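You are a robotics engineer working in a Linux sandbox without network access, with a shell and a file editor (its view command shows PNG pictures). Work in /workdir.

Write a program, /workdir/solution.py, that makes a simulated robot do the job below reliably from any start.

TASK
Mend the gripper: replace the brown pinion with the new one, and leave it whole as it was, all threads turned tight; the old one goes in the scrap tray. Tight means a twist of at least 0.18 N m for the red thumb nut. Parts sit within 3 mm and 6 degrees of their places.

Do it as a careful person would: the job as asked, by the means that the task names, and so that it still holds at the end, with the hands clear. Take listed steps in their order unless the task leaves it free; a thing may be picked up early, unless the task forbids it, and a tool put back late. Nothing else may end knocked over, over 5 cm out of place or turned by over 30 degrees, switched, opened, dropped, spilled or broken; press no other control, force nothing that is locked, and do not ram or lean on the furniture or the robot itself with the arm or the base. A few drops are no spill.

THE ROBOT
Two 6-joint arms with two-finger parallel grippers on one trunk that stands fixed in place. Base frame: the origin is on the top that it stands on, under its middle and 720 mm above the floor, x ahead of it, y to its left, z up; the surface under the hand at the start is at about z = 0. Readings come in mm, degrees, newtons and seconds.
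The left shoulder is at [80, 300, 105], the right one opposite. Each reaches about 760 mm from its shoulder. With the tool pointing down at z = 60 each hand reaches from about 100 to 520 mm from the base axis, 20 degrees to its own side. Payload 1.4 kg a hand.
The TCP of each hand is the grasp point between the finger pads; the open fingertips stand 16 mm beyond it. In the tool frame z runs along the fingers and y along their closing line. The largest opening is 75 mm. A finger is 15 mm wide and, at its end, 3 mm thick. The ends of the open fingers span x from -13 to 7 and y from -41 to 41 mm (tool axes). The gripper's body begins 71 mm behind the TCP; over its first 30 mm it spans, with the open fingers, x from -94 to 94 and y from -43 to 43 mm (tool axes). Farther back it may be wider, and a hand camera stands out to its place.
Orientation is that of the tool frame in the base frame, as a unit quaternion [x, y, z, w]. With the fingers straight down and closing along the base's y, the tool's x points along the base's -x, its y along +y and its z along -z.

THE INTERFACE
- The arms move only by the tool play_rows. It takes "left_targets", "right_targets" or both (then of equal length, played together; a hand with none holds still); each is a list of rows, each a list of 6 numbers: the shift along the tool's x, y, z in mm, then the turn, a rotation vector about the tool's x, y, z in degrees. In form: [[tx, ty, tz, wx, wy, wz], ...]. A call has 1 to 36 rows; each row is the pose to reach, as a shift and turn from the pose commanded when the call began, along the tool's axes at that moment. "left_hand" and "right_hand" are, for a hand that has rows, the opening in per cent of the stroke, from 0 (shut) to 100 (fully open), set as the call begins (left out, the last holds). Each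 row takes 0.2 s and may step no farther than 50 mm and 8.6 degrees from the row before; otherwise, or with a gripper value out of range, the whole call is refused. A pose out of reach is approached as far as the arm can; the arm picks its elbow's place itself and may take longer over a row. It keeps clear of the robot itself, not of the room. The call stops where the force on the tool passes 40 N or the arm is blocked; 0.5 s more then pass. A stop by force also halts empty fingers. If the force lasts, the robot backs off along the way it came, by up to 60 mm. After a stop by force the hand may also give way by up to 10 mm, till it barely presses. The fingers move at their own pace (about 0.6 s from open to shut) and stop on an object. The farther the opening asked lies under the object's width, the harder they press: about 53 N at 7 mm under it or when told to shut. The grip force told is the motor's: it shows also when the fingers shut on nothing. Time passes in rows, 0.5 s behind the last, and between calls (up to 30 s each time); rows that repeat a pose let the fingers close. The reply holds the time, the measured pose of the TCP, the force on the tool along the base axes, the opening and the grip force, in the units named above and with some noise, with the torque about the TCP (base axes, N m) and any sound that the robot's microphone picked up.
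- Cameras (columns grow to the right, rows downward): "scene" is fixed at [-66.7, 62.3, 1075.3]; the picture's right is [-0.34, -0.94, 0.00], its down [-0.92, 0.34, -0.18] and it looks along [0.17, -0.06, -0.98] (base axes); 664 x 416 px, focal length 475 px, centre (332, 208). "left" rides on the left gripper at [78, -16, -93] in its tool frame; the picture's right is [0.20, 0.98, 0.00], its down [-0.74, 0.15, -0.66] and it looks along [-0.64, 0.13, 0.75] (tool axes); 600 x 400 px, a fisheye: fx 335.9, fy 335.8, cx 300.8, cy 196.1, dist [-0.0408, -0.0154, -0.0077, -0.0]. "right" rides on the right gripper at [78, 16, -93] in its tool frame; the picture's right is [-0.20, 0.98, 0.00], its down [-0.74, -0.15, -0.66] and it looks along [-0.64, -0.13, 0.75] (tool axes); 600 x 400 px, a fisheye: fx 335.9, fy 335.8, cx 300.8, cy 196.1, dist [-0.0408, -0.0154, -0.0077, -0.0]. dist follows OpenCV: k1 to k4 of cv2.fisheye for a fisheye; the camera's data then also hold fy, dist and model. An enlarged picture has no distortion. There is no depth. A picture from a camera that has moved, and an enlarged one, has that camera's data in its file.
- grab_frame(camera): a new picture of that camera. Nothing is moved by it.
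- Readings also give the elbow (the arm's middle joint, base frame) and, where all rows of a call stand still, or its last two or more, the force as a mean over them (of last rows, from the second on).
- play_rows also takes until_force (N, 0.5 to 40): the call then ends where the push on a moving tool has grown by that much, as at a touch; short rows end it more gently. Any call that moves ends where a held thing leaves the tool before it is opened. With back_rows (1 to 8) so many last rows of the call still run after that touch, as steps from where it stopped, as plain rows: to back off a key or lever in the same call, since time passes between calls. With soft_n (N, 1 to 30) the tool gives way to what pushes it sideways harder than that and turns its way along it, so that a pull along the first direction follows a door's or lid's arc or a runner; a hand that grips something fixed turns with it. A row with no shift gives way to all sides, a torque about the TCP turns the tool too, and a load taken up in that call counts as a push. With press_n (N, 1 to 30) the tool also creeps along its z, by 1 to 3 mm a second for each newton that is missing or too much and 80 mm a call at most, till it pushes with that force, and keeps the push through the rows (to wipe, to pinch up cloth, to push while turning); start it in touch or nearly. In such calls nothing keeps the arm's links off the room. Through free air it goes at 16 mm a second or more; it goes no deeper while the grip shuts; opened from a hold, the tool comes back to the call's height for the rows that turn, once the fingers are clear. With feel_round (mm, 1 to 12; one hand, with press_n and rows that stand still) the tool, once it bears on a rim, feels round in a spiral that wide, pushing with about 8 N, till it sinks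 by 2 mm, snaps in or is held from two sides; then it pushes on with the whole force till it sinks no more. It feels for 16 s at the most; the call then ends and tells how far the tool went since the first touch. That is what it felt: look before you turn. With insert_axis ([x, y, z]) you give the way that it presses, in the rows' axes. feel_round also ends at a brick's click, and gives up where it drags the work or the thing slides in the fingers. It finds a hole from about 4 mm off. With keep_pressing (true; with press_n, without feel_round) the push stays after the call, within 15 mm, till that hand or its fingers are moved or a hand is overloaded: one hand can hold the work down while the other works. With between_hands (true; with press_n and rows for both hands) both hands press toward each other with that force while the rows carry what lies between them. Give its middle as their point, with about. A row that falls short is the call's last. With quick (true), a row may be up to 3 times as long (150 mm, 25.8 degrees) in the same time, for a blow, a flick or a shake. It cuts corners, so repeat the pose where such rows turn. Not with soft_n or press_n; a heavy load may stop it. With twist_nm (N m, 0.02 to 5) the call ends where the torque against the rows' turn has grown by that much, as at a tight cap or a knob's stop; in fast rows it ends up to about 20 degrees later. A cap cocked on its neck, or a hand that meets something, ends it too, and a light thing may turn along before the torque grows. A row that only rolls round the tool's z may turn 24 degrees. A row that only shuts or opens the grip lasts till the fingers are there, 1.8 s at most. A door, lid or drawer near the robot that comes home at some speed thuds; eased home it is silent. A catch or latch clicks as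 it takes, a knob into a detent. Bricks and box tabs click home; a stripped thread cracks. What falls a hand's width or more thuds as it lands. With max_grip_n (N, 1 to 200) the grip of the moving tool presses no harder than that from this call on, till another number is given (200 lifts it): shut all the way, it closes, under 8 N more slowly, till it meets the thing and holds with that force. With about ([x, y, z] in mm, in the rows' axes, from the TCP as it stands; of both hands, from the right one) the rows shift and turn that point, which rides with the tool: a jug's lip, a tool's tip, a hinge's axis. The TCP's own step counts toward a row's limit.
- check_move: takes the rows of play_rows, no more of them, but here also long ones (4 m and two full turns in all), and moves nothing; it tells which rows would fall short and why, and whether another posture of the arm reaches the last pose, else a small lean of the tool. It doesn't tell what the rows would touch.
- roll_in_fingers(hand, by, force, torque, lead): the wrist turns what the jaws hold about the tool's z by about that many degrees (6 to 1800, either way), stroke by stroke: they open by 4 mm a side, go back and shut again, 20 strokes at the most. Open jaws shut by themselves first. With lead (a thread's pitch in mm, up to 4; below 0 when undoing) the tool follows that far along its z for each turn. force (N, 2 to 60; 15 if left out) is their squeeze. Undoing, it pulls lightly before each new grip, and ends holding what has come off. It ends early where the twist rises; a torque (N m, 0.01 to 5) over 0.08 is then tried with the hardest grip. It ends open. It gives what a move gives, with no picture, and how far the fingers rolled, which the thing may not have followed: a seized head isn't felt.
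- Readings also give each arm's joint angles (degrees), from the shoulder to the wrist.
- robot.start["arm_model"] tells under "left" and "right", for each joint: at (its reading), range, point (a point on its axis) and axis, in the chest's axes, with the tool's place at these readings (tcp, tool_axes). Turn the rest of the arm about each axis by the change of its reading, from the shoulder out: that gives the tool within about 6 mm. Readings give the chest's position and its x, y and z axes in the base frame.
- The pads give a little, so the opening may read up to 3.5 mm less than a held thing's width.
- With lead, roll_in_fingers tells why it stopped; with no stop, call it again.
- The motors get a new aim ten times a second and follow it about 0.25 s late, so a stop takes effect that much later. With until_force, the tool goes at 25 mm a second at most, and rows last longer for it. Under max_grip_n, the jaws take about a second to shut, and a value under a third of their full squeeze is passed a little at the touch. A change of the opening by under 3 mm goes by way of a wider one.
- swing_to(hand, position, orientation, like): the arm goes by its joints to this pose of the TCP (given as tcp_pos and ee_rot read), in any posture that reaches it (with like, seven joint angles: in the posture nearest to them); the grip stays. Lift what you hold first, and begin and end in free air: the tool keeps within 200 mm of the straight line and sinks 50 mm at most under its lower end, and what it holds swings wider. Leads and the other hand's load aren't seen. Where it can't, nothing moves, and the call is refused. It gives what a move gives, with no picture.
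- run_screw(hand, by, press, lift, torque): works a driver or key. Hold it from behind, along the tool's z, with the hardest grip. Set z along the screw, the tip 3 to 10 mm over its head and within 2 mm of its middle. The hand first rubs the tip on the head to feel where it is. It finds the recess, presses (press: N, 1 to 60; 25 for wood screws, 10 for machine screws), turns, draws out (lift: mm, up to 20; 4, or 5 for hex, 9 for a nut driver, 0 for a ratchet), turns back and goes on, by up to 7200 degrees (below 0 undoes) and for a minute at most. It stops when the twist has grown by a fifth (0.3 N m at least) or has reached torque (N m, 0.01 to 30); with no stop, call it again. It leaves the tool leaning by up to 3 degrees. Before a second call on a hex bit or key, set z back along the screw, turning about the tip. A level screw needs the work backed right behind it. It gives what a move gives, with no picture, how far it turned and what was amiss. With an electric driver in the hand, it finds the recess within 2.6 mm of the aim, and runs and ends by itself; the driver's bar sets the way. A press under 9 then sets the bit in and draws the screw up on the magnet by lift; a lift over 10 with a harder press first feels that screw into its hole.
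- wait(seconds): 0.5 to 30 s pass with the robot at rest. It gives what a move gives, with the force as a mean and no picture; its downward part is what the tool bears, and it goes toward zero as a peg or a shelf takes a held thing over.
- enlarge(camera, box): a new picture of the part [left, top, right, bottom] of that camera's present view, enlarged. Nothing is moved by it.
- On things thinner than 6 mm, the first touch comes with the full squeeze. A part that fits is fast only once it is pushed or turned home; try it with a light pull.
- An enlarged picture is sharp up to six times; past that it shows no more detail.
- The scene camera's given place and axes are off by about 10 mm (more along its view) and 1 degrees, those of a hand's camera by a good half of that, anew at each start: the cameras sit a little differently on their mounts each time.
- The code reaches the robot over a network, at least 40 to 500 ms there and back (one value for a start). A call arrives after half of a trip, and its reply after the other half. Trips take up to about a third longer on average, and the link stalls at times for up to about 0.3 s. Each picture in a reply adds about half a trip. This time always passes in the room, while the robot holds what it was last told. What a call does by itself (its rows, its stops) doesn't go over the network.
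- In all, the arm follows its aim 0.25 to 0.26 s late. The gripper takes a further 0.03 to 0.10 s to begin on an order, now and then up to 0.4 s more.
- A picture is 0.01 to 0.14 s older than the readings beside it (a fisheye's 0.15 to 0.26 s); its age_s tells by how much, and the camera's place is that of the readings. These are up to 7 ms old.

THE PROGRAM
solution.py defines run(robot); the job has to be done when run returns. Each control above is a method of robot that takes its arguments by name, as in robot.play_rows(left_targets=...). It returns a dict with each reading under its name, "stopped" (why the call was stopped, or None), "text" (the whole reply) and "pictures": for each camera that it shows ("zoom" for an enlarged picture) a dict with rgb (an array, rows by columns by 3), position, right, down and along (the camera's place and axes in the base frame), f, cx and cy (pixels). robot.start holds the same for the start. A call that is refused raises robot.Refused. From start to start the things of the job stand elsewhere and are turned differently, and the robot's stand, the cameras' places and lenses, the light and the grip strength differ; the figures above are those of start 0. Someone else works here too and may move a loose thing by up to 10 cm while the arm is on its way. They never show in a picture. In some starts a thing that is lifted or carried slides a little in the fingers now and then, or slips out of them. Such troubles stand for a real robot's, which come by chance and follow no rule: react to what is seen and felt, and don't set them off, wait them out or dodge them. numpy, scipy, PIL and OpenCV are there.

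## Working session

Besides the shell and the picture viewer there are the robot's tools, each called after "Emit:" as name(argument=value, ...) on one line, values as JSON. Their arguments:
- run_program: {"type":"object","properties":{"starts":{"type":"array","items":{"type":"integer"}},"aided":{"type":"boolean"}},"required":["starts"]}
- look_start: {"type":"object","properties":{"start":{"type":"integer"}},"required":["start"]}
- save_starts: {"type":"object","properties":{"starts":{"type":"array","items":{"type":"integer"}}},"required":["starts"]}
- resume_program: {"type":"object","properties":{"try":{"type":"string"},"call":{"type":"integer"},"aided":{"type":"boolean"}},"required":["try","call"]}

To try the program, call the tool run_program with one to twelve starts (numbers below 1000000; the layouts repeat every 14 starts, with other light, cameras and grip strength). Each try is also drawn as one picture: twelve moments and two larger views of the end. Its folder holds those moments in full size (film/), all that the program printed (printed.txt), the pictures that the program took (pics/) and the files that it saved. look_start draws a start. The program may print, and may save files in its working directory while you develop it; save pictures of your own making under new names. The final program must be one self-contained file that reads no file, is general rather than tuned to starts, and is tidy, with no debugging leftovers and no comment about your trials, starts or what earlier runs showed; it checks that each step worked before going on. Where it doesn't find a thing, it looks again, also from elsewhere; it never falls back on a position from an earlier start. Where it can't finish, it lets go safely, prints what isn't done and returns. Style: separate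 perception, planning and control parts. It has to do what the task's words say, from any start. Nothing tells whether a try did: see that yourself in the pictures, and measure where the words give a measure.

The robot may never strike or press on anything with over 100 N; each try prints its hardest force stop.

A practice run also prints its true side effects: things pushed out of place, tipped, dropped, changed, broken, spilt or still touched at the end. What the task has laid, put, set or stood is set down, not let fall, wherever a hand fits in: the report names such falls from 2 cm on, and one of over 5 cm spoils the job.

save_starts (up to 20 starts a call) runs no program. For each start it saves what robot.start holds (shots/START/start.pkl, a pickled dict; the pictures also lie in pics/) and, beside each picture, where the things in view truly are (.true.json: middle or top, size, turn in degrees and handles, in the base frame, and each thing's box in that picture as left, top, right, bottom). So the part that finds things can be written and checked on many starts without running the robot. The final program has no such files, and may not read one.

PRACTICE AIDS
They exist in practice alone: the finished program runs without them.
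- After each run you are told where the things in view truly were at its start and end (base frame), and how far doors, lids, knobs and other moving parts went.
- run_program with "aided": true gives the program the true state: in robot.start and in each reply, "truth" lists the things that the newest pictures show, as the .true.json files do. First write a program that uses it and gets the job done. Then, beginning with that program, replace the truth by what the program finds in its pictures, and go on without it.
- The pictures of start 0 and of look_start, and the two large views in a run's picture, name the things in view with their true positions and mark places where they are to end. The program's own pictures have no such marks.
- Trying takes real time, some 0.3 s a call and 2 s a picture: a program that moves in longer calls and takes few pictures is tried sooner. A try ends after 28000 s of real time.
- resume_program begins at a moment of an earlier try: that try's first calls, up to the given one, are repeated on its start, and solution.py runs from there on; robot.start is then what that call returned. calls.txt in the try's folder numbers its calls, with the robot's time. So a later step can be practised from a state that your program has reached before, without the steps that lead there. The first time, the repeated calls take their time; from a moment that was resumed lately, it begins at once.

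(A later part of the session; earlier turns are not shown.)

```bash
cd /workdir && cat src/c_view.py src/d_kinematics.py
```

```text
from b_parts import *  # DEV


# =============================================================================
# Perception: pictures and the fitting of shapes to them
# =============================================================================

# Bounds of log(red / green), of log(blue / green) and of the brightness.
COLOURS = {"bench": ((-0.7, -0.14), (0.07, 0.45), (42, 999)), "red": ((0.65, 9), (-9, 9), (25, 999)),
           "yellow": ((0.05, 0.5), (-9, -0.95), (40, 999)), "brown": ((0.1, 0.62), (-0.95, -0.35), (25, 999)),
           "white": ((-0.14, 0.2), (-0.3, 0.08), (105, 999)), "grey": ((-0.16, 0.2), (-0.3, 0.25), (0, 999)),
           "dark": ((-0.16, 0.2), (-0.3, 0.25), (0, 85))}


class View:
    """One picture with its lens. Points are in the camera's own frame."""

    def __init__(self, picture):
        self.rgb = np.ascontiguousarray(picture["rgb"], np.uint8)
        self.size = np.array(self.rgb.shape[1::-1])
        self.focal = np.array([picture["f"], picture.get("fy", picture["f"])], float)
        self.centre = np.array([picture["cx"], picture["cy"]], float) - 0.5
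        self.dist = np.array(picture["dist"], float) if picture.get("model") == "fisheye" else None
        self.given = np.eye(4)
        axes = np.array([picture["right"], picture["down"], picture["along"]], float).T
        self.given[:3, :3] = Rotation.from_matrix(axes).as_matrix()
        self.given[:3, 3] = picture["position"]
        self.forget()

    def forget(self):
        """Drop the working copies of the picture."""
        self._slopes, self._edge_maps, self._masks = {}, {}, {}

    def _bend(self, angle):
        return angle * (1 + sum(k * angle ** (2 * i + 2) for i, k in enumerate(self.dist)))

    def project(self, points):
        points = np.asarray(points, float)
        if self.dist is None:
            plane = points[..., :2] / np.maximum(points[..., 2:], 1e-3)
        else:
            radius = np.maximum(np.linalg.norm(points[..., :2], axis=-1, keepdims=True), 1e-9)
            plane = points[..., :2] / radius * self._bend(np.minimum(np.arctan2(radius, points[..., 2:]), 1.3))
        return plane * self.focal + self.centre

    def rays(self, pixels):
        plane = (np.asarray(pixels, float) - self.centre) / self.focal
        if self.dist is None:
            return unit(np.concatenate([plane, np.ones_like(plane[..., :1])], -1))
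        radius = np.maximum(np.linalg.norm(plane, axis=-1, keepdims=True), 1e-9)
        table = np.linspace(0, 1.3, 400)
        angle = np.interp(radius, self._bend(table), table)
        return np.concatenate([plane / radius * np.sin(angle), np.cos(angle)], -1)

    def contains(self, pixels, margin=0):
        return ((pixels >= margin) & (pixels <= self.size - 1 - margin)).all(-1)

    def mask(self, colour):
        """Which pixels have a colour."""
        if colour not in self._masks:
            red, green, blue = cv2.split(cv2.GaussianBlur(self.rgb.astype(np.float32), (0, 0), 0.8) + 4)
            measures = np.log(red / green), np.log(blue / green), (red + green + blue) / 3
            mask = np.all([(least < measure) & (measure < most)
                           for measure, (least, most) in zip(measures, COLOURS[colour])], 0)
            if colour == "bench" and mask.any():
                mask &= measures[2] > 0.45 * np.median(measures[2][mask])
            self._masks[colour] = mask
        return self._masks[colour]

    def shows(self, colour, points):
        """At which of these points the picture has a colour."""
        pixels = self.project(points)
        columns, rows = np.clip(np.round(pixels).astype(int), 0, self.size - 1).T
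        return self.mask(colour)[rows, columns] & self.contains(pixels) & (points[:, 2] > 0)

    def stencil(self, colours):
        """The same view, showing only where the picture has these colours and where the bench's."""
        layers = np.any([self.mask(colour) for colour in colours], 0), self.mask("bench"), self.mask("bench")
        result = copy.copy(self)
        result.rgb = (np.dstack(layers) * (20, 40, 40) + 100).astype(np.uint8)
        result.forget()
        return result

    def slopes(self, blur):
        """Colour gradients along x and y, raised where the picture is dark."""
        if blur not in self._slopes:
            image = cv2.GaussianBlur(self.rgb.astype(np.float32), (0, 0), blur)
            gain = blur / np.sqrt(cv2.blur(image.mean(2), (25, 25)) + 8)[..., None]
            self._slopes[blur] = [cv2.Sobel(image, cv2.CV_32F, 1 - i, i) * gain for i in (0, 1)]
        return self._slopes[blur]

    def edge_maps(self, slack):
        """For eight directions, how clear an edge across that direction lies within slack pixels."""
        if slack not in self._edge_maps:
            along_x, along_y = self.slopes(1.2)
            power = np.stack([((along_x * np.cos(angle) + along_y * np.sin(angle)) ** 2).sum(2)
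                              for angle in np.arange(8, dtype=np.float32) * np.float32(np.pi / 8)], 2)
            most = power.max(2, keepdims=True)
            maps = most / (most + 3.0 ** 2) * (power / (most + 1e-6)) ** 3
            disc = cv2.getStructuringElement(cv2.MORPH_ELLIPSE, (2 * slack + 1, 2 * slack + 1))
            maps = cv2.GaussianBlur(cv2.dilate(maps, disc), (0, 0), 0.6 * slack + 0.3)
            self._edge_maps[slack] = maps - 0.6 * maps.mean(2, keepdims=True)
        return self._edge_maps[slack]

    def edge_strength(self, pixels, normals, blur):
        """Contrast across the normals, averaged over a short stretch of edge; pixels is N x M x 2."""
        along = normals[:, None, ::-1] * (1, -1)
        total = 0
        for shift in (-2.0, 0.0, 2.0):
            spots = (pixels + along * shift).astype(np.float32)
            for slope, part in zip(self.slopes(blur), normals.T):
                total = total + cv2.remap(slope, spots, None, cv2.INTER_LINEAR) * part[:, None, None]
        return np.linalg.norm(total, axis=2) / 3


def visible_edges(view, shape, placed, screen=None, spacing=7.0):
    """Samples of the edges that the view shows of a shape; screen is what stands before it."""
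    eye = inverse(placed)[:3, 3]
    scale = view.focal[0] / np.linalg.norm(shape.corners.mean(0) - eye)
    index, share = shape.samples(eye, spacing / scale)
    points, tangents = shape.points(index, share)
    seen = apply(placed, points)
    keep = view.contains(view.project(seen), 3) & (seen[:, 2] > 5) & ~shape.hides(eye, points)
    if screen is not None:
        keep &= ~screen.hides(np.zeros(3), seen, grow=0.6)
    return index[keep], share[keep], points[keep], tangents[keep]


def edge_normals(view, placed, points, tangents):
    pixels = view.project(apply(placed, points))
    along = unit(view.project(apply(placed, points + 0.1 * tangents)) - pixels)
    return pixels, along[:, ::-1] * (1, -1)


def contour(view, shape, placed, screen):
    """The edges at which a shape stands out against what is behind it, as a shape of their own."""
    _, _, points, tangents = visible_edges(view, shape, placed, screen)
    pixels, normals = edge_normals(view, placed, points, tangents)
    eye = inverse(placed)[:3, 3]
    sides = [shape.hides(eye, apply(inverse(placed), 1000 * view.rays(pixels + normals * gap))) for gap in (-5, 5)]
    points, tangents = points[sides[0] != sides[1]], tangents[sides[0] != sides[1]]
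    half = tangents * 3.5 * np.linalg.norm(eye) / view.focal[0]
    result = Shape()
    result.add_edges(points - half, points + half, unit(eye - points), unit(eye - points))
    result.corners = shape.corners
    return result


def edge_candidates(view, pixels, normals, reach, blur):
    """Offsets and strengths of the best three picture edges along each normal."""
    steps = np.arange(-np.ceil(reach) - 1, np.ceil(reach) + 2)
    strength = view.edge_strength(pixels[:, None] + normals[:, None] * steps[:, None], normals, blur)
    left, middle, right = strength[:, :-2], strength[:, 1:-1], strength[:, 2:]
    peak = np.where((middle >= left) & (middle > right), middle, 0.0)
    offset = steps[1:-1] + 0.5 * (left - right) / np.minimum(left - 2 * middle + right, -1e-6) * (peak > 0)
    best = np.argsort(-peak, axis=1)[:, :3]
    return np.take_along_axis(offset, best, 1), np.take_along_axis(peak, best, 1)


def edge_pull(view, pixels, normals, reach, blur):
    """How far along its normal each sample's edge lies, and how much that counts."""
    offset, strength = edge_candidates(view, pixels, normals, reach, blur)
    trust = strength ** 2 / (strength ** 2 + 2.5 ** 2) * np.sqrt(strength / (strength[:, :1] + 1e-6))
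    trust = trust * np.clip(1 - (offset / (reach + 0.5)) ** 2, 0, 1) ** 2
    best = np.argmax(trust, axis=1)[:, None]
    return np.take_along_axis(offset, best, 1)[:, 0], np.take_along_axis(trust, best, 1)[:, 0]


class Fit:
    """A shape's pose in the camera's frame, how well its edges were met and how sure the pose is."""

    def __init__(self, placed, score, count, information):
        self.placed, self.score, self.count, self.information = placed, score, count, information


def fit_shape(view, shape, placed, screen=None, spread=(20, 20, 20, 20, 20, 20), prior=None,
              reaches=(10, 7, 5, 3.5, 2.5, 2, 2)):
    """Pull a shape onto the picture's edges. It may stray by about spread (own axes) from prior."""
    prior = placed if prior is None else prior
    stiffness = np.diag(1 / np.asarray(spread, float) ** 2)
    nudges = [unsix(row * 0.01) for row in np.eye(6)]
    score, count, information = 0.0, 0, np.zeros((6, 6))
    for reach in reaches:
        _, _, points, tangents = visible_edges(view, shape, placed, screen)
        count = len(points)
        if count < 8:
            return Fit(placed, 0.0, count, np.zeros((6, 6)))
        for _ in range(2):
            pixels, normals = edge_normals(view, placed, points, tangents)
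            offset, trust = edge_pull(view, pixels, normals, reach, 2.0 if reach > 6 else 1.2)
            jacobian = np.stack([((view.project(apply(placed @ nudge, points)) - pixels) * normals).sum(1)
                                 for nudge in nudges], axis=1) / 0.01
            stray, step = six(inverse(prior) @ placed), np.zeros(6)
            for _ in range(4):
                weight = trust / (1 + ((offset - jacobian @ step) / (0.3 * reach)) ** 2) / (0.75 * reach) ** 2
                information = jacobian.T @ (jacobian * weight[:, None])
                step = np.linalg.solve(information + stiffness, jacobian.T @ (weight * offset) - stiffness @ stray)
            placed = placed @ unsix(step)
        score = float(trust.mean())
    return Fit(placed, score, count, information)


def search_shape(view, shape, placed, screen, span, yaws, most=4):
    """The likeliest poses of a shape within span of placed, in its own xy plane, at the given turns."""
    pixel = np.linalg.norm(apply(placed, shape.corners.mean(0))) / view.focal[0]
    step = max(span / 11, 3 * pixel)
    marks = np.arange(-np.ceil(span / step), np.ceil(span / step) + 1) * step
    shifts = np.stack(np.meshgrid(marks, marks, [0.0]), -1).reshape(-1, 3)
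    maps = view.edge_maps(int(np.clip(round(0.5 * step / pixel), 2, 9)))
    found = []
    for yaw in yaws:
        turned = placed @ flat(yaw=yaw)
        _, _, points, tangents = visible_edges(view, shape, turned, screen)
        if len(points) < 8:
            continue
        every = len(points) // 200 + 1
        points, tangents = points[::every], tangents[::every]
        normals = edge_normals(view, turned, points, tangents)[1]
        direction = np.round(np.arctan2(normals[:, 1], normals[:, 0]) * 8 / np.pi).astype(int) % 8
        pixels = view.project(apply(turned, points) + (shifts @ placed[:3, :3].T)[:, None])
        columns, rows = np.clip(np.round(pixels).astype(int), 0, view.size - 1).transpose(2, 0, 1)
        scores = (maps[rows, columns, direction] * view.contains(pixels)).mean(1)
        grid = scores.reshape(len(marks), -1).astype(np.float32)
        peaks = np.flatnonzero(grid == cv2.dilate(grid, np.ones((3, 3), np.uint8)))
        found += [(scores[i], *shifts[i, :2], yaw) for i in peaks[np.argsort(-scores[peaks])[:most]]]
    return [placed @ flat(x, y, 0, yaw) for _, x, y, yaw in sorted(found, reverse=True)[:most]]


def locate_shape(view, shape, placed, screen=None, span=6.0, yaws=(0,), spread=(8, 8, 3, 2, 2, 8)):
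    """Search for a shape round a pose, and fit it."""
    fits = [fit_shape(view, shape, guess, screen, spread)
            for guess in [placed] + search_shape(view, shape, placed, screen, span, yaws)]
    return max(fits, key=lambda fit: fit.score * min(fit.count / 30, 1))
from c_view import *  # DEV
from harness import note  # DEV


# =============================================================================
# Perception: where the hand truly is
# =============================================================================

CAMERA_MOUNT = {"left": unsix([77.44, -16.01, -93.68, -34.356, -27.953, 74.608]),
                "right": unsix([77.5, 16.08, -93.1, -29.414, -36.272, 96.869])}
FISHEYE_SIZE = np.array([600, 400])


class Chain:
    """The kinematics of one arm, in terms of its six joint readings."""

    def __init__(self, start, side):
        model = start["arm_model"][side]
        chest = np.eye(4)
        chest[:3, :3], chest[:3, 3] = np.array(start["chest axes"]).T, start["chest position"]
        self.used = [i for i, axis in enumerate(model["axis"]) if any(axis)]
        self.rest = np.array(model["at"])[self.used]
        self.limits = np.array(model["range"])[self.used]
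        self.points = apply(chest, np.array(model["point"])[self.used])
        self.axes = unit(np.array(model["axis"])[self.used] @ chest[:3, :3].T)
        self.tool = chest @ pose(model["tcp"], Rotation.from_matrix(np.array(model["tool_axes"]).T).as_rotvec(True))
        self.foot = self.points[0, :2]

    def links(self, joints):
        """The tool's pose, and a point on each joint's axis with its direction."""
        turns = Rotation.from_rotvec(self.axes * (joints - self.rest)[:, None], degrees=True).as_matrix()
        turn, shift = np.eye(3), np.zeros(3)
        points, axes = np.zeros((6, 3)), np.zeros((6, 3))
        for i in range(6):
            points[i], axes[i] = turn @ self.points[i] + shift, turn @ self.axes[i]
            turn = turn @ turns[i]
            shift = points[i] - turn @ self.points[i]
        carrier = np.eye(4)
        carrier[:3, :3], carrier[:3, 3] = turn, shift
        return carrier @ self.tool, points, axes

    def forward(self, joints):
        return self.links(joints)[0]

    def jacobian(self, joints, point=(0, 0, 0)):
        """Shift of a point of the tool, and the tool's turn, per degree of each joint (base axes)."""
        tool, points, axes = self.links(joints)
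        return np.vstack([np.radians(np.cross(axes, apply(tool, point) - points)).T, axes.T])

    def bearing(self, position):
        x, y = np.asarray(position)[:2] - self.foot
        return float(np.degrees(np.arctan2(y, x)))

    def radius(self, position):
        return float(np.linalg.norm(np.asarray(position)[:2] - self.foot))

    def outward(self, position):
        return np.r_[unit(np.asarray(position)[:2] - self.foot), 0]

    def solve(self, target, joints=None, forward=None):
        """Joint readings that put the tool at the target, or None; limits are not checked."""
        forward = forward or self.forward
        if joints is None:
            bearing = self.bearing(apply(target, (-44, 0, -150)))
            roll = wrap(heading_of(target) - bearing)
            joints = np.array([bearing * np.sign(self.axes[0, 2]), 10, 105, 65, 90, roll * np.sign(self.axes[5, 2])])
        for _ in range(25):
            error = difference(target, forward(joints))
            if np.abs(error).max() < 0.005:
                return joints
            jacobian = self.jacobian(joints)
            step = np.linalg.solve(jacobian.T @ jacobian + 1e-4 * np.eye(6), jacobian.T @ error)
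            joints = joints + step * min(1.0, 20 / np.abs(step).max())
        return None

    def within_limits(self, joints, margin=2.0):
        return joints is not None and bool(((joints > self.limits[:, 0] + margin)
                                            & (joints < self.limits[:, 1] - margin)).all())


def difference(target, present, point=(0, 0, 0)):
    """Shift of a point, and turn, that lead from one pose to the other (base axes)."""
    turn = Rotation.from_matrix(target[:3, :3] @ present[:3, :3].T).as_rotvec(degrees=True)
    return np.r_[apply(target, point) - apply(present, point), turn]


class Calibration:
    """A Kalman filter for the arm's errors, the camera's mount and the thing that it looks at.

    Its frame is the base frame, made level with the bench and with z = 0 on it.
    """

    STAND, OFFSET, SAG, PLAY, MOUNT, THING = (slice(0, 3), slice(3, 9), slice(9, 11), 11, slice(12, 18), slice(18, 21))
    UNEXPLAINED = np.array([0.15, 0.15, 0.15, 0.07, 0.07, 0.07])
    ABSURD = 300.0      # squared standard deviations

    def __init__(self, chain, side):
        self.chain, self.side = chain, side
        self.state = np.zeros(21)
        self.state[self.PLAY] = 0.16
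        self.covariance = np.diag(np.r_[3, 0.8, 0.8, 0.01, 1, 1.5, 2.5, 3, 2, 0.3, 0.3, 0.04,
                                        7, 7, 7, 0.7, 0.7, 0.7, 1, 1, 1] ** 2)
        self.drift = np.diag(np.r_[0.1, 0.02, 0.02, 0, [0.03] * 5, [0] * 12] ** 2)

    def tool(self, joints, play=0.0, state=None):
        """The tool's true pose; play (-1 to 1) is the way that the first joint last turned."""
        state = self.state if state is None else state
        upper_arm = np.sin(np.radians(joints[1]))
        forearm = np.cos(np.radians(joints[1] + joints[2] - 100)) - 1
        angles = joints + state[self.OFFSET]
        angles[1:3] += state[self.SAG] * (upper_arm + 0.6 * forearm, forearm)
        angles[0] -= state[self.PLAY] * play
        height, roll, pitch = state[self.STAND]
        foot = np.r_[self.chain.foot, 0]
        return pose(foot + (0, 0, height), (roll, pitch, 0)) @ pose(-foot) @ self.chain.forward(angles)

    def mount(self, state=None):
        return unsix((self.state if state is None else state)[self.MOUNT]) @ CAMERA_MOUNT[self.side]

    def _learn(self, mismatch, information):
        """Move the state so that mismatch(state) vanishes, as far as the information warrants; False if it is absurd."""
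        state = self.state
        for _ in range(2):
            value = mismatch(state)
            jacobian = np.stack([mismatch(state + row * 0.01) - value for row in np.eye(len(state))], 1) / 0.01
            weight = np.linalg.solve(np.eye(6) + information @ jacobian @ self.covariance @ jacobian.T, information)
            gain, surprise = self.covariance @ jacobian.T @ weight, value + jacobian @ (self.state - state)
            state = self.state - gain @ surprise
        note('   surprise %.0f' % (surprise @ weight @ surprise))  # DEV
        if surprise @ weight @ surprise > self.ABSURD:
            return False
        self.state = state
        self.covariance = (np.eye(len(state)) - gain @ jacobian) @ self.covariance
        return True

    def _softened(self, information, share=1.0):
        return np.linalg.solve(np.eye(6) + information * (share * self.UNEXPLAINED) ** 2, information)

    def learn_fingers(self, fit):
        self._learn(lambda state: six(inverse(fit.placed) @ inverse(self.mount(state))),
                    self._softened(fit.information, 0.7))

    def learn_thing(self, joints, play, fit, share=1.0, again=False):
        """Take in the sight of a thing that stands level on the bench, and return its pose; None if it doesn't.

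        With again, the thing is the one seen last and has not been touched since.
        """
        if not again:
            seen = self.tool(joints, play) @ self.mount() @ fit.placed
            self.state[self.THING] = seen[0, 3], seen[1, 3], yaw_of(seen)
            self.covariance[self.THING, :] = self.covariance[:, self.THING] = 0
            self.covariance[self.THING, self.THING] = np.eye(3) * 30 ** 2
            self.covariance += self.drift

        def mismatch(state):
            x, y, yaw = state[self.THING]
            camera = self.tool(joints, play, state) @ self.mount(state)
            return six(inverse(fit.placed) @ inverse(camera) @ flat(x, y, 0, yaw))

        if not self._learn(mismatch, self._softened(fit.information, share)):
            return self.learn_thing(joints, play, fit, share) if again else None
        x, y, yaw = self.state[self.THING]
        return flat(x, y, 0, yaw)

    def height_doubt(self, joints):
        """The standard deviation of the tool's height over the bench."""
        slope = np.array([self.tool(joints, 0, self.state + row * 0.01)[2, 3] for row in np.eye(len(self.state))])
        slope = (slope - self.tool(joints)[2, 3]) / 0.01
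        return float(np.sqrt(slope @ self.covariance @ slope))
```

```bash
cd /workdir && cat src/e_finding.py
```

```text
from d_kinematics import *  # DEV
from harness import note, tstr  # DEV


# =============================================================================
# Perception: what stands where on the bench
# =============================================================================

def patches(view, camera, colour, height, size):
    """Level poses, long side along x, of the patches of a colour that have about this size at this height."""
    mask = cv2.morphologyEx(view.mask(colour).astype(np.uint8), cv2.MORPH_CLOSE, np.ones((3, 3), np.uint8))
    if colour == "dark":    # the blurred outline of any light thing passes for dark
        mask = cv2.morphologyEx(mask, cv2.MORPH_OPEN, np.ones((7, 7), np.uint8))
    found = []
    for outline in cv2.findContours(mask, cv2.RETR_EXTERNAL, cv2.CHAIN_APPROX_NONE)[0]:
        rays = view.rays(outline[:, 0]) @ camera[:3, :3].T
        if len(rays) < 16 or rays[:, 2].max() > -0.3:
            continue
        points = camera[:2, 3] + rays[:, :2] * (height - camera[2, 3]) / rays[:, 2:]
        (x, y), sides, angle = cv2.minAreaRect(points.astype(np.float32))
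        shares = np.sort(sides)[::-1] / size
        if shares.min() > 0.65 and shares.max() < 1.6:
            found.append(flat(x, y, 0, angle + 90 * (sides[1] > sides[0])))
    return found


def guesses_by_colour(view, camera, kind):
    """Where things of a kind may stand, each with the turns that are worth trying."""
    turns = {NUT: (0, 15, 30), NEW_PINION: range(0, 30, 10), OLD_PINION: range(0, 30, 10)}.get(kind, (-6, 0, 6))
    middle = flat(*-(kind.shape.corners.max(0) + kind.shape.corners.min(0))[:2] / 2)
    found = [patch for colour in kind.colours for patch in patches(view, camera, colour, kind.face, kind.size)]
    if kind is JAW:
        return [(patch @ flat(yaw=turn) @ middle, range(-40, 41, 10)) for patch in found for turn in range(0, 360, 90)]
    return [(patch, turns) for patch in found]


def guesses_by_nuts(view, camera):
    """Where the whole gripper may stand, from pairs of red nuts."""
    spots = [patch[:2, 3] for patch in patches(view, camera, "red", COVER_TOP + NUT.face, NUT.size)]
    return [(flat(*(a + b) / 2, 0, np.degrees(np.arctan2(*(a - b)[::-1]))), (-4, 0, 4))
            for i, a in enumerate(spots) for b in spots[:i] if abs(np.linalg.norm(a - b) - 2 * STUD_X) < 22]


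def guesses_nearby(view, camera, shape, last, screen):
    """Where a thing that has no colour of its own may have been pushed to."""
    found = search_shape(view, shape, inverse(camera) @ levelled(last), screen, 120, range(-90, 90, 9), most=3)
    return [(levelled(camera @ placed), (-4, 0, 4)) for placed in found]


def colour_share(view, kind, placed, screen):
    """How much of what should show of a thing has its colour."""
    points = apply(placed, kind.filling[:300])
    points = points[view.contains(view.project(points)) & ~screen.hides(np.zeros(3), points)]
    return float(np.any([view.shows(colour, points) for colour in kind.tints], 0).mean()) if len(points) else 0.0


def merit_of(view, kind, fit, screen):
    """A fit's score, marked down where little of the thing shows, or little of its colour."""
    return fit.score * min(fit.count / 30, colour_share(view, kind, fit.placed, screen) / 0.45, 1)


def identify(view, kind, shape, placed, screen, span, turns, spread):
    """Locate a shape; of a pinion's teeth, tell which way the square hole lies."""
    fit = locate_shape(view, shape, placed, screen, span, turns, spread)
    if kind in (OLD_PINION, NEW_PINION):
        turned = [fit_shape(view, shape, fit.placed @ flat(yaw=turn), screen, spread, reaches=(3, 2, 2))
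                  for turn in (-30, 0, 30)]
        fit = max(turned, key=lambda other: other.score)
    return fit


class Sight:
    """A whole picture of a hand's camera, with the joint readings that place it."""

    def __init__(self, view, calibration, joints, play, opening):
        self.view, self.calibration, self.joints, self.play, self.opening = view, calibration, joints, play, opening

    @property
    def camera(self):
        return self.calibration.tool(self.joints, self.play) @ self.calibration.mount()

    @property
    def screen(self):
        return hand_shape(self.opening).placed(inverse(self.calibration.mount()))


class Thing:
    """A thing of the job and what is known of it. A part has a seat in the gripper's frame."""

    def __init__(self, name, kind, seat=None, seated=True):
        self.name, self.kind, self.seat = name, kind, seat
        self.fitted = seat if seated else None      # in the gripper's frame, while it is in there
        self.in_hand = None                         # in the tool frame, while it is held
        self.pose = None                            # in the base frame, while it stands by itself
        self.width = kind.width                     # between the fingers, as it was last gripped
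        self.grip = next(iter(kind.grips), None)    # with which it goes into the gripper, or comes out
        self.done = False

    @property
    def shape(self):
        return self.kind.shape


class Site:
    """The things of the job, and a map of what the hand has to keep clear of."""

    CELL, ORIGIN, CELLS = 5.0, np.array([-400.0, -1000.0]), (260, 400)
    DOUBT = 25.0        # how far off an arm may see things before it is calibrated
    STEEPEST = 1.9      # whatever isn't known may rise this steeply from the edge of the bare bench

    def __init__(self):
        self.body, self.tray = Thing("gripper", BODY), Thing("scrap tray", TRAY)
        self.old = Thing("brown pinion", OLD_PINION, flat(z=FLOOR))
        self.new = Thing("new pinion", NEW_PINION, flat(z=FLOOR), seated=False)
        self.jaws = [Thing("jaw", JAW, flat(0, 0, FLOOR, yaw)) for yaw in (0, 180)]
        self.cover = Thing("cover", COVER, flat(z=COVER_FOOT))
        self.nuts = [Thing("thumb nut", NUT, flat(x, 0, COVER_TOP)) for x in (STUD_X, -STUD_X)]
        self.parts = [self.old, self.new, *self.jaws, self.cover, *self.nuts]
        self.home = None    # where the gripper stood when it was last found
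        self.leaflet = None
        self.bare = np.zeros(self.CELLS, bool)
        self.grid = np.stack(np.indices(self.CELLS), -1) * self.CELL + self.ORIGIN

    @property
    def held(self):
        return next((part for part in self.parts if part.in_hand is not None), None)

    def assembly(self, without=None):
        """The body and the parts that are in it, as one shape."""
        return sum((part.shape.placed(part.fitted) for part in self.parts
                    if part.fitted is not None and part is not without), self.body.shape)

    def shape_of(self, thing):
        return self.assembly() if thing is self.body else thing.shape

    def pose_of(self, thing):
        return thing.pose if thing.fitted is None else self.body.pose @ thing.fitted

    def in_tray(self, points, margin=0.0):
        """Which points lie over the tray."""
        if self.tray.pose is None:
            return np.zeros(np.shape(points)[:-1], bool)
        return (np.abs(apply(inverse(self.tray.pose), points)[..., :2]) < TRAY.shape.corners.max(0)[:2] + margin).all(-1)

    def strays(self):
        """The loose parts that don't stand upright on the bench, the topmost first."""
        loose = [part for part in self.parts if part.pose is not None and not part.done]
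        return sorted((part for part in loose if tilt_of(part.pose) > 10 or part.pose[2, 3] > 3),
                      key=lambda part: -apply(part.pose, part.kind.middle)[2])

    def standing(self, without=None):
        """The shapes, in the base frame, of all that stands on the bench."""
        return [(self.assembly(without) if thing is self.body else thing.shape).placed(thing.pose)
                for thing in (self.body, self.tray, *self.parts) if thing.pose is not None and thing is not without]

    def cells(self, points):
        index = np.round((np.asarray(points)[..., :2] - self.ORIGIN) / self.CELL).astype(int)
        return tuple(np.moveaxis(np.clip(index, 0, np.array(self.CELLS) - 1), -1, 0))

    def _cover(self, layer, points, value):
        hull = cv2.convexHull(np.stack(self.cells(points)[::-1], 1).astype(np.int32))
        np.maximum(layer, cv2.fillConvexPoly(np.zeros_like(layer), hull, value), out=layer)

    def map_bench(self, sights, doubt=0.0):
        """Mark as bare what the sights show so and the ground under the known things, but for a doubtful margin."""
        points = at_height(self.grid.reshape(-1, 2), 0)
        bare = np.zeros(self.CELLS, np.uint8)
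        for shape in self.standing():
            self._cover(bare, shape.corners, 1)
        bare = cv2.dilate(bare, self.disc(10 + doubt))
        for sight in sights:
            camera = sight.camera
            near = np.linalg.norm(points - camera[:3, 3], axis=1) < 2 * camera[2, 3]
            seen = sight.view.shows("bench", apply(inverse(camera), points)) & near
            bare |= cv2.morphologyEx(seen.reshape(self.CELLS).astype(np.uint8), cv2.MORPH_OPEN, np.ones((3, 3), np.uint8))
        self.bare |= cv2.erode(cv2.morphologyEx(bare, cv2.MORPH_CLOSE, np.ones((3, 3), np.uint8)), self.disc(doubt)) > 0

    def find_leaflet(self):
        """Lay the leaflet's footprint in the notch that it leaves in the bare bench behind the gripper."""
        depth, half, _ = LEAFLET.corners.max(0)
        offsets = at_height(np.stack(np.indices((131, 131)), -1).reshape(-1, 2) - 65, 0) * self.CELL
        near = (np.linalg.norm(self.grid - self.body.pose[:2, 3], axis=2) < 450) & (self.grid[..., 0] > 180)
        found = []
        for yaw in np.arange(-35, 35, 1.5):
            back, across, _ = apply(flat(yaw=-yaw), offsets).T
            within = np.abs(across) < half
            before = within & (-30 < back) & (back < 0)
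            pattern = before + np.where(within, -1, 0.3) * ((0 < back) & (back < depth) & (np.abs(across) < half + 30))
            scores = cv2.filter2D(self.bare.astype(np.float32), -1, pattern.reshape(131, 131), borderType=cv2.BORDER_CONSTANT)
            cell = np.unravel_index(np.argmax(scores * near), self.CELLS)
            found.append((scores[cell] / before.sum(), *self.grid[cell], yaw))
        score, x, y, yaw = max(found)
        note('   leaflet %.2f' % score, x, y, yaw)  # DEV
        self.leaflet = flat(x, y, 0, yaw) @ flat(-6) if score > 0.5 else None

    def disc(self, radius):
        cells = 2 * int(radius / self.CELL) + 1
        return cv2.getStructuringElement(cv2.MORPH_ELLIPSE, (cells, cells))

    def surrounded(self, shape, placed, sight):
        """The share of open ground round a thing; a drawing on the leaflet has little."""
        half = np.abs(shape.corners[:, :2]).max(0) + 20
        ring = circle(1, count=48)
        ring = apply(placed, at_height(half * ring / np.abs(ring).max(1, keepdims=True), 0))
        return float((self.bare[self.cells(ring)] | sight.view.shows("bench", apply(inverse(sight.camera), ring))).mean())

    def spot(self, thing, sights):
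        """Where the sights show a thing most surely, or None."""
        shape = self.shape_of(thing)
        twins = [self.pose_of(part) for part in self.parts if part.kind is thing.kind and part is not thing
                 and (part.pose is not None or part.fitted is not None)]
        best, most = None, 0.5
        for sight in sights:
            view, camera, screen = sight.view, sight.camera, sight.screen
            guesses = guesses_by_colour(view, camera, thing.kind)
            if thing is self.body:
                guesses += guesses_by_nuts(view, camera)
            if "grey" in thing.kind.colours and thing.pose is not None:
                guesses += guesses_nearby(view, camera, shape, thing.pose, screen)
            for guess, turns in guesses:
                ground = self.surrounded(shape, guess, sight)
                if ground < 0.55 or any(distance(guess, twin) < 22 for twin in twins):
                    continue
                placed = inverse(camera) @ guess
                fit = identify(view, thing.kind, shape, placed, screen, 8, turns, (10, 10, 10, 3, 3, 8))
                shown = fit.count / max(len(visible_edges(view, shape, fit.placed)[0]), 15)
                merit = fit.score * min(ground / 0.8, shown / 0.8, 1) * view.contains(view.project(fit.placed[:3, 3]))
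                note('   spot', thing.name, '%.2f s%.2f n%d g%.2f' % (merit, fit.score, fit.count, ground), (camera @ fit.placed)[:3, 3])  # DEV
                if merit > most:
                    best, most = levelled(camera @ fit.placed), merit
            view.forget()
        if best is not None and thing.seat is not None and self.in_tray(best[:3, 3]):
            best = flat(z=TRAY_FLOOR) @ best
        return best if best is None or thing.pose is None else thing.kind.nearest(best, thing.pose)

    def heights(self, without=None):
        """How high each cell of the bench may be built up."""
        inward = cv2.distanceTransform((~self.bare).astype(np.uint8), cv2.DIST_L2, 5) * self.CELL
        if self.leaflet is not None:
            back, across, _ = apply(inverse(self.leaflet), at_height(self.grid.reshape(-1, 2), 0)).T
            depth, half, _ = LEAFLET.corners.max(0) + 10
            inward = np.maximum(inward, (back * (back < depth) * (np.abs(across) < half)).reshape(self.CELLS))
        layer = np.minimum(self.STEEPEST * inward, 270).astype(np.float32)
        for shape in self.standing(without):
            top = shape.corners[:, 2].max()
            for level in np.unique(np.minimum(np.ceil(shape.corners[:, 2] / 8) * 8, top)):
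                self._cover(layer, shape.corners[shape.corners[:, 2] > level - 8], float(level))
        return layer


class Traces:
    """What a picture shows of a part that may lie anyhow. Points and poses are in the camera's frame."""

    TURNS = Rotation.random(4000, random_state=1).as_matrix().astype(np.float32)

    def __init__(self, site, part, view, camera, hand):
        self.site, self.kind, self.view, self.camera, self.hand = site, part.kind, view, camera, hand
        others = [(thing.kind.tints, thing.shape.placed(site.pose_of(thing))) for thing in (site.body, site.tray, *site.parts)
                  if thing is not part and (thing.pose is not None or thing.fitted is not None)]
        if site.leaflet is not None:
            others.append((COLOURS, LEAFLET.placed(site.leaflet)))
        self.alike = {colour: sum((shape for colours, shape in others if colour in colours), Shape()).placed(inverse(camera))
                      for colour in part.kind.tints}

    def evidence(self, points):
        """For each point, how much the picture speaks for (up to 1) or against (down to -1) the part's being before it."""
        view, eye = self.view, np.zeros(3)
        drop = np.minimum(points @ self.camera[2, :3], -1e-3)
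        ground = points * (-self.camera[2, 3] / drop)[:, None]
        values = np.where(view.shows("bench", points), -1.0, -0.1)
        for colour, alike in self.alike.items():
            own = view.shows(colour, points)
            news = self.site.bare[self.site.cells(apply(self.camera, ground[own]))] & ~alike.hides(eye, ground[own], 3.0)
            values[own] = np.maximum(values[own], news)
        return values * (view.contains(view.project(points)) & ~self.hand.hides(eye, points, 1.5))

    def place(self, last, reach):
        """Where, within reach of its last place, the most of the part shows: a level pose; None if too little does."""
        site, kind = self.site, self.kind
        near = np.linalg.norm(site.grid - last[:2, 3], axis=2) < reach + kind.radius
        found = np.zeros(site.CELLS, np.float32)
        found[near] = self.evidence(apply(inverse(self.camera), at_height(site.grid[near], kind.middle[2]))) > 0
        found = cv2.morphologyEx(found, cv2.MORPH_OPEN, np.ones((2, 2), np.uint8))
        density = cv2.GaussianBlur(found, (0, 0), 0.6 * kind.radius / site.CELL)
        cell = np.unravel_index(np.argmax(density), site.CELLS)
        note('   traces %.2f' % density[cell], site.grid[cell])  # DEV
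        return flat(*site.grid[cell]) if density[cell] > 0.1 else None

    def outlines(self, middle, turns, cells):
        """For each turn, where near middle the part's outline covers the most evidence, and how much that is."""
        kind, frame, far = self.kind, facing(middle, middle), np.linalg.norm(middle)
        cell, half, shift = kind.radius / cells, int(1.2 * cells), 10
        side = 2 * half + 1
        marks = (np.stack(np.indices((side + 2 * shift,) * 2), -1).reshape(-1, 2) - half - shift) * cell
        field = self.evidence(apply(frame, at_height(marks, 0))).reshape(side + 2 * shift, -1)
        windows = np.lib.stride_tricks.sliding_window_view(field.astype(np.float32), (side, side)).reshape(-1, side * side)
        points, scores = (kind.filling - kind.middle).astype(np.float32), []
        for some in np.array_split(frame[:3, :3].T.astype(np.float32) @ turns, len(turns) // 200 + 1):
            x, y, z = (some @ points.T).transpose(1, 0, 2)
            row, column = (np.clip(np.rint(u * far / (far + z) / cell), -half, half).astype(int) + half for u in (x, y))
            covered = np.zeros((len(some), side * side), np.float32)
            np.put_along_axis(covered, row * side + column, 1, 1)
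            scores.append(covered @ windows.T)
        scores = np.vstack(scores)
        shifts = (np.stack(np.unravel_index(scores.argmax(1), (2 * shift + 1,) * 2), 1) - shift) * cell
        poses = np.tile(np.eye(4), (len(turns), 1, 1))
        poses[:, :3, :3], poses[:, :3, 3] = turns, apply(frame, at_height(shifts, 0)) - turns @ kind.middle
        return poses, scores.max(1) * cell ** 2

    def guesses(self, middle, most=10):
        """Poses that are unlike each other and worth a fit, for the part's middle at about that place."""
        turns = self.TURNS
        if self.kind not in (NUT, JAW):     # of a flat part, the face that shows is taken for the top
            turns = turns[turns[:, :, 2] @ middle < 0]
        poses, scores = self.outlines(middle, turns, 12)
        found = []
        for placed in poses[np.argsort(-scores)[:150]]:
            if len(found) < most and all(angle_between(self.kind.nearest(placed, other), other) > 22 for other in found):
                found.append(placed)
        return found

    def fit(self, guesses, screen):
        """The best fit from these guesses, by its edges and its colour."""
        view, kind = self.view, self.kind
        stencil, fits = view.stencil(kind.tints), []
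        for placed in guesses:
            fits.append(fit_shape(view, kind.shape, placed, screen, (8,) * 6))
            for reaches in ((40, 25), (16, 10, 7)):
                placed = fit_shape(stencil, contour(view, kind.shape, placed, screen), placed, None, (25,) * 6, None, reaches).placed
            fits.append(fit_shape(view, kind.shape, placed, screen, (8,) * 6))
        fits.sort(key=lambda fit: merit_of(view, kind, fit, screen))
        fits = [identify(view, kind, kind.shape, fit.placed, screen, 3, (-15, 0, 15), (6, 6, 6, 8, 8, 8)) for fit in fits[-3:]]
        return max(fits, key=lambda fit: merit_of(view, kind, fit, screen))
```

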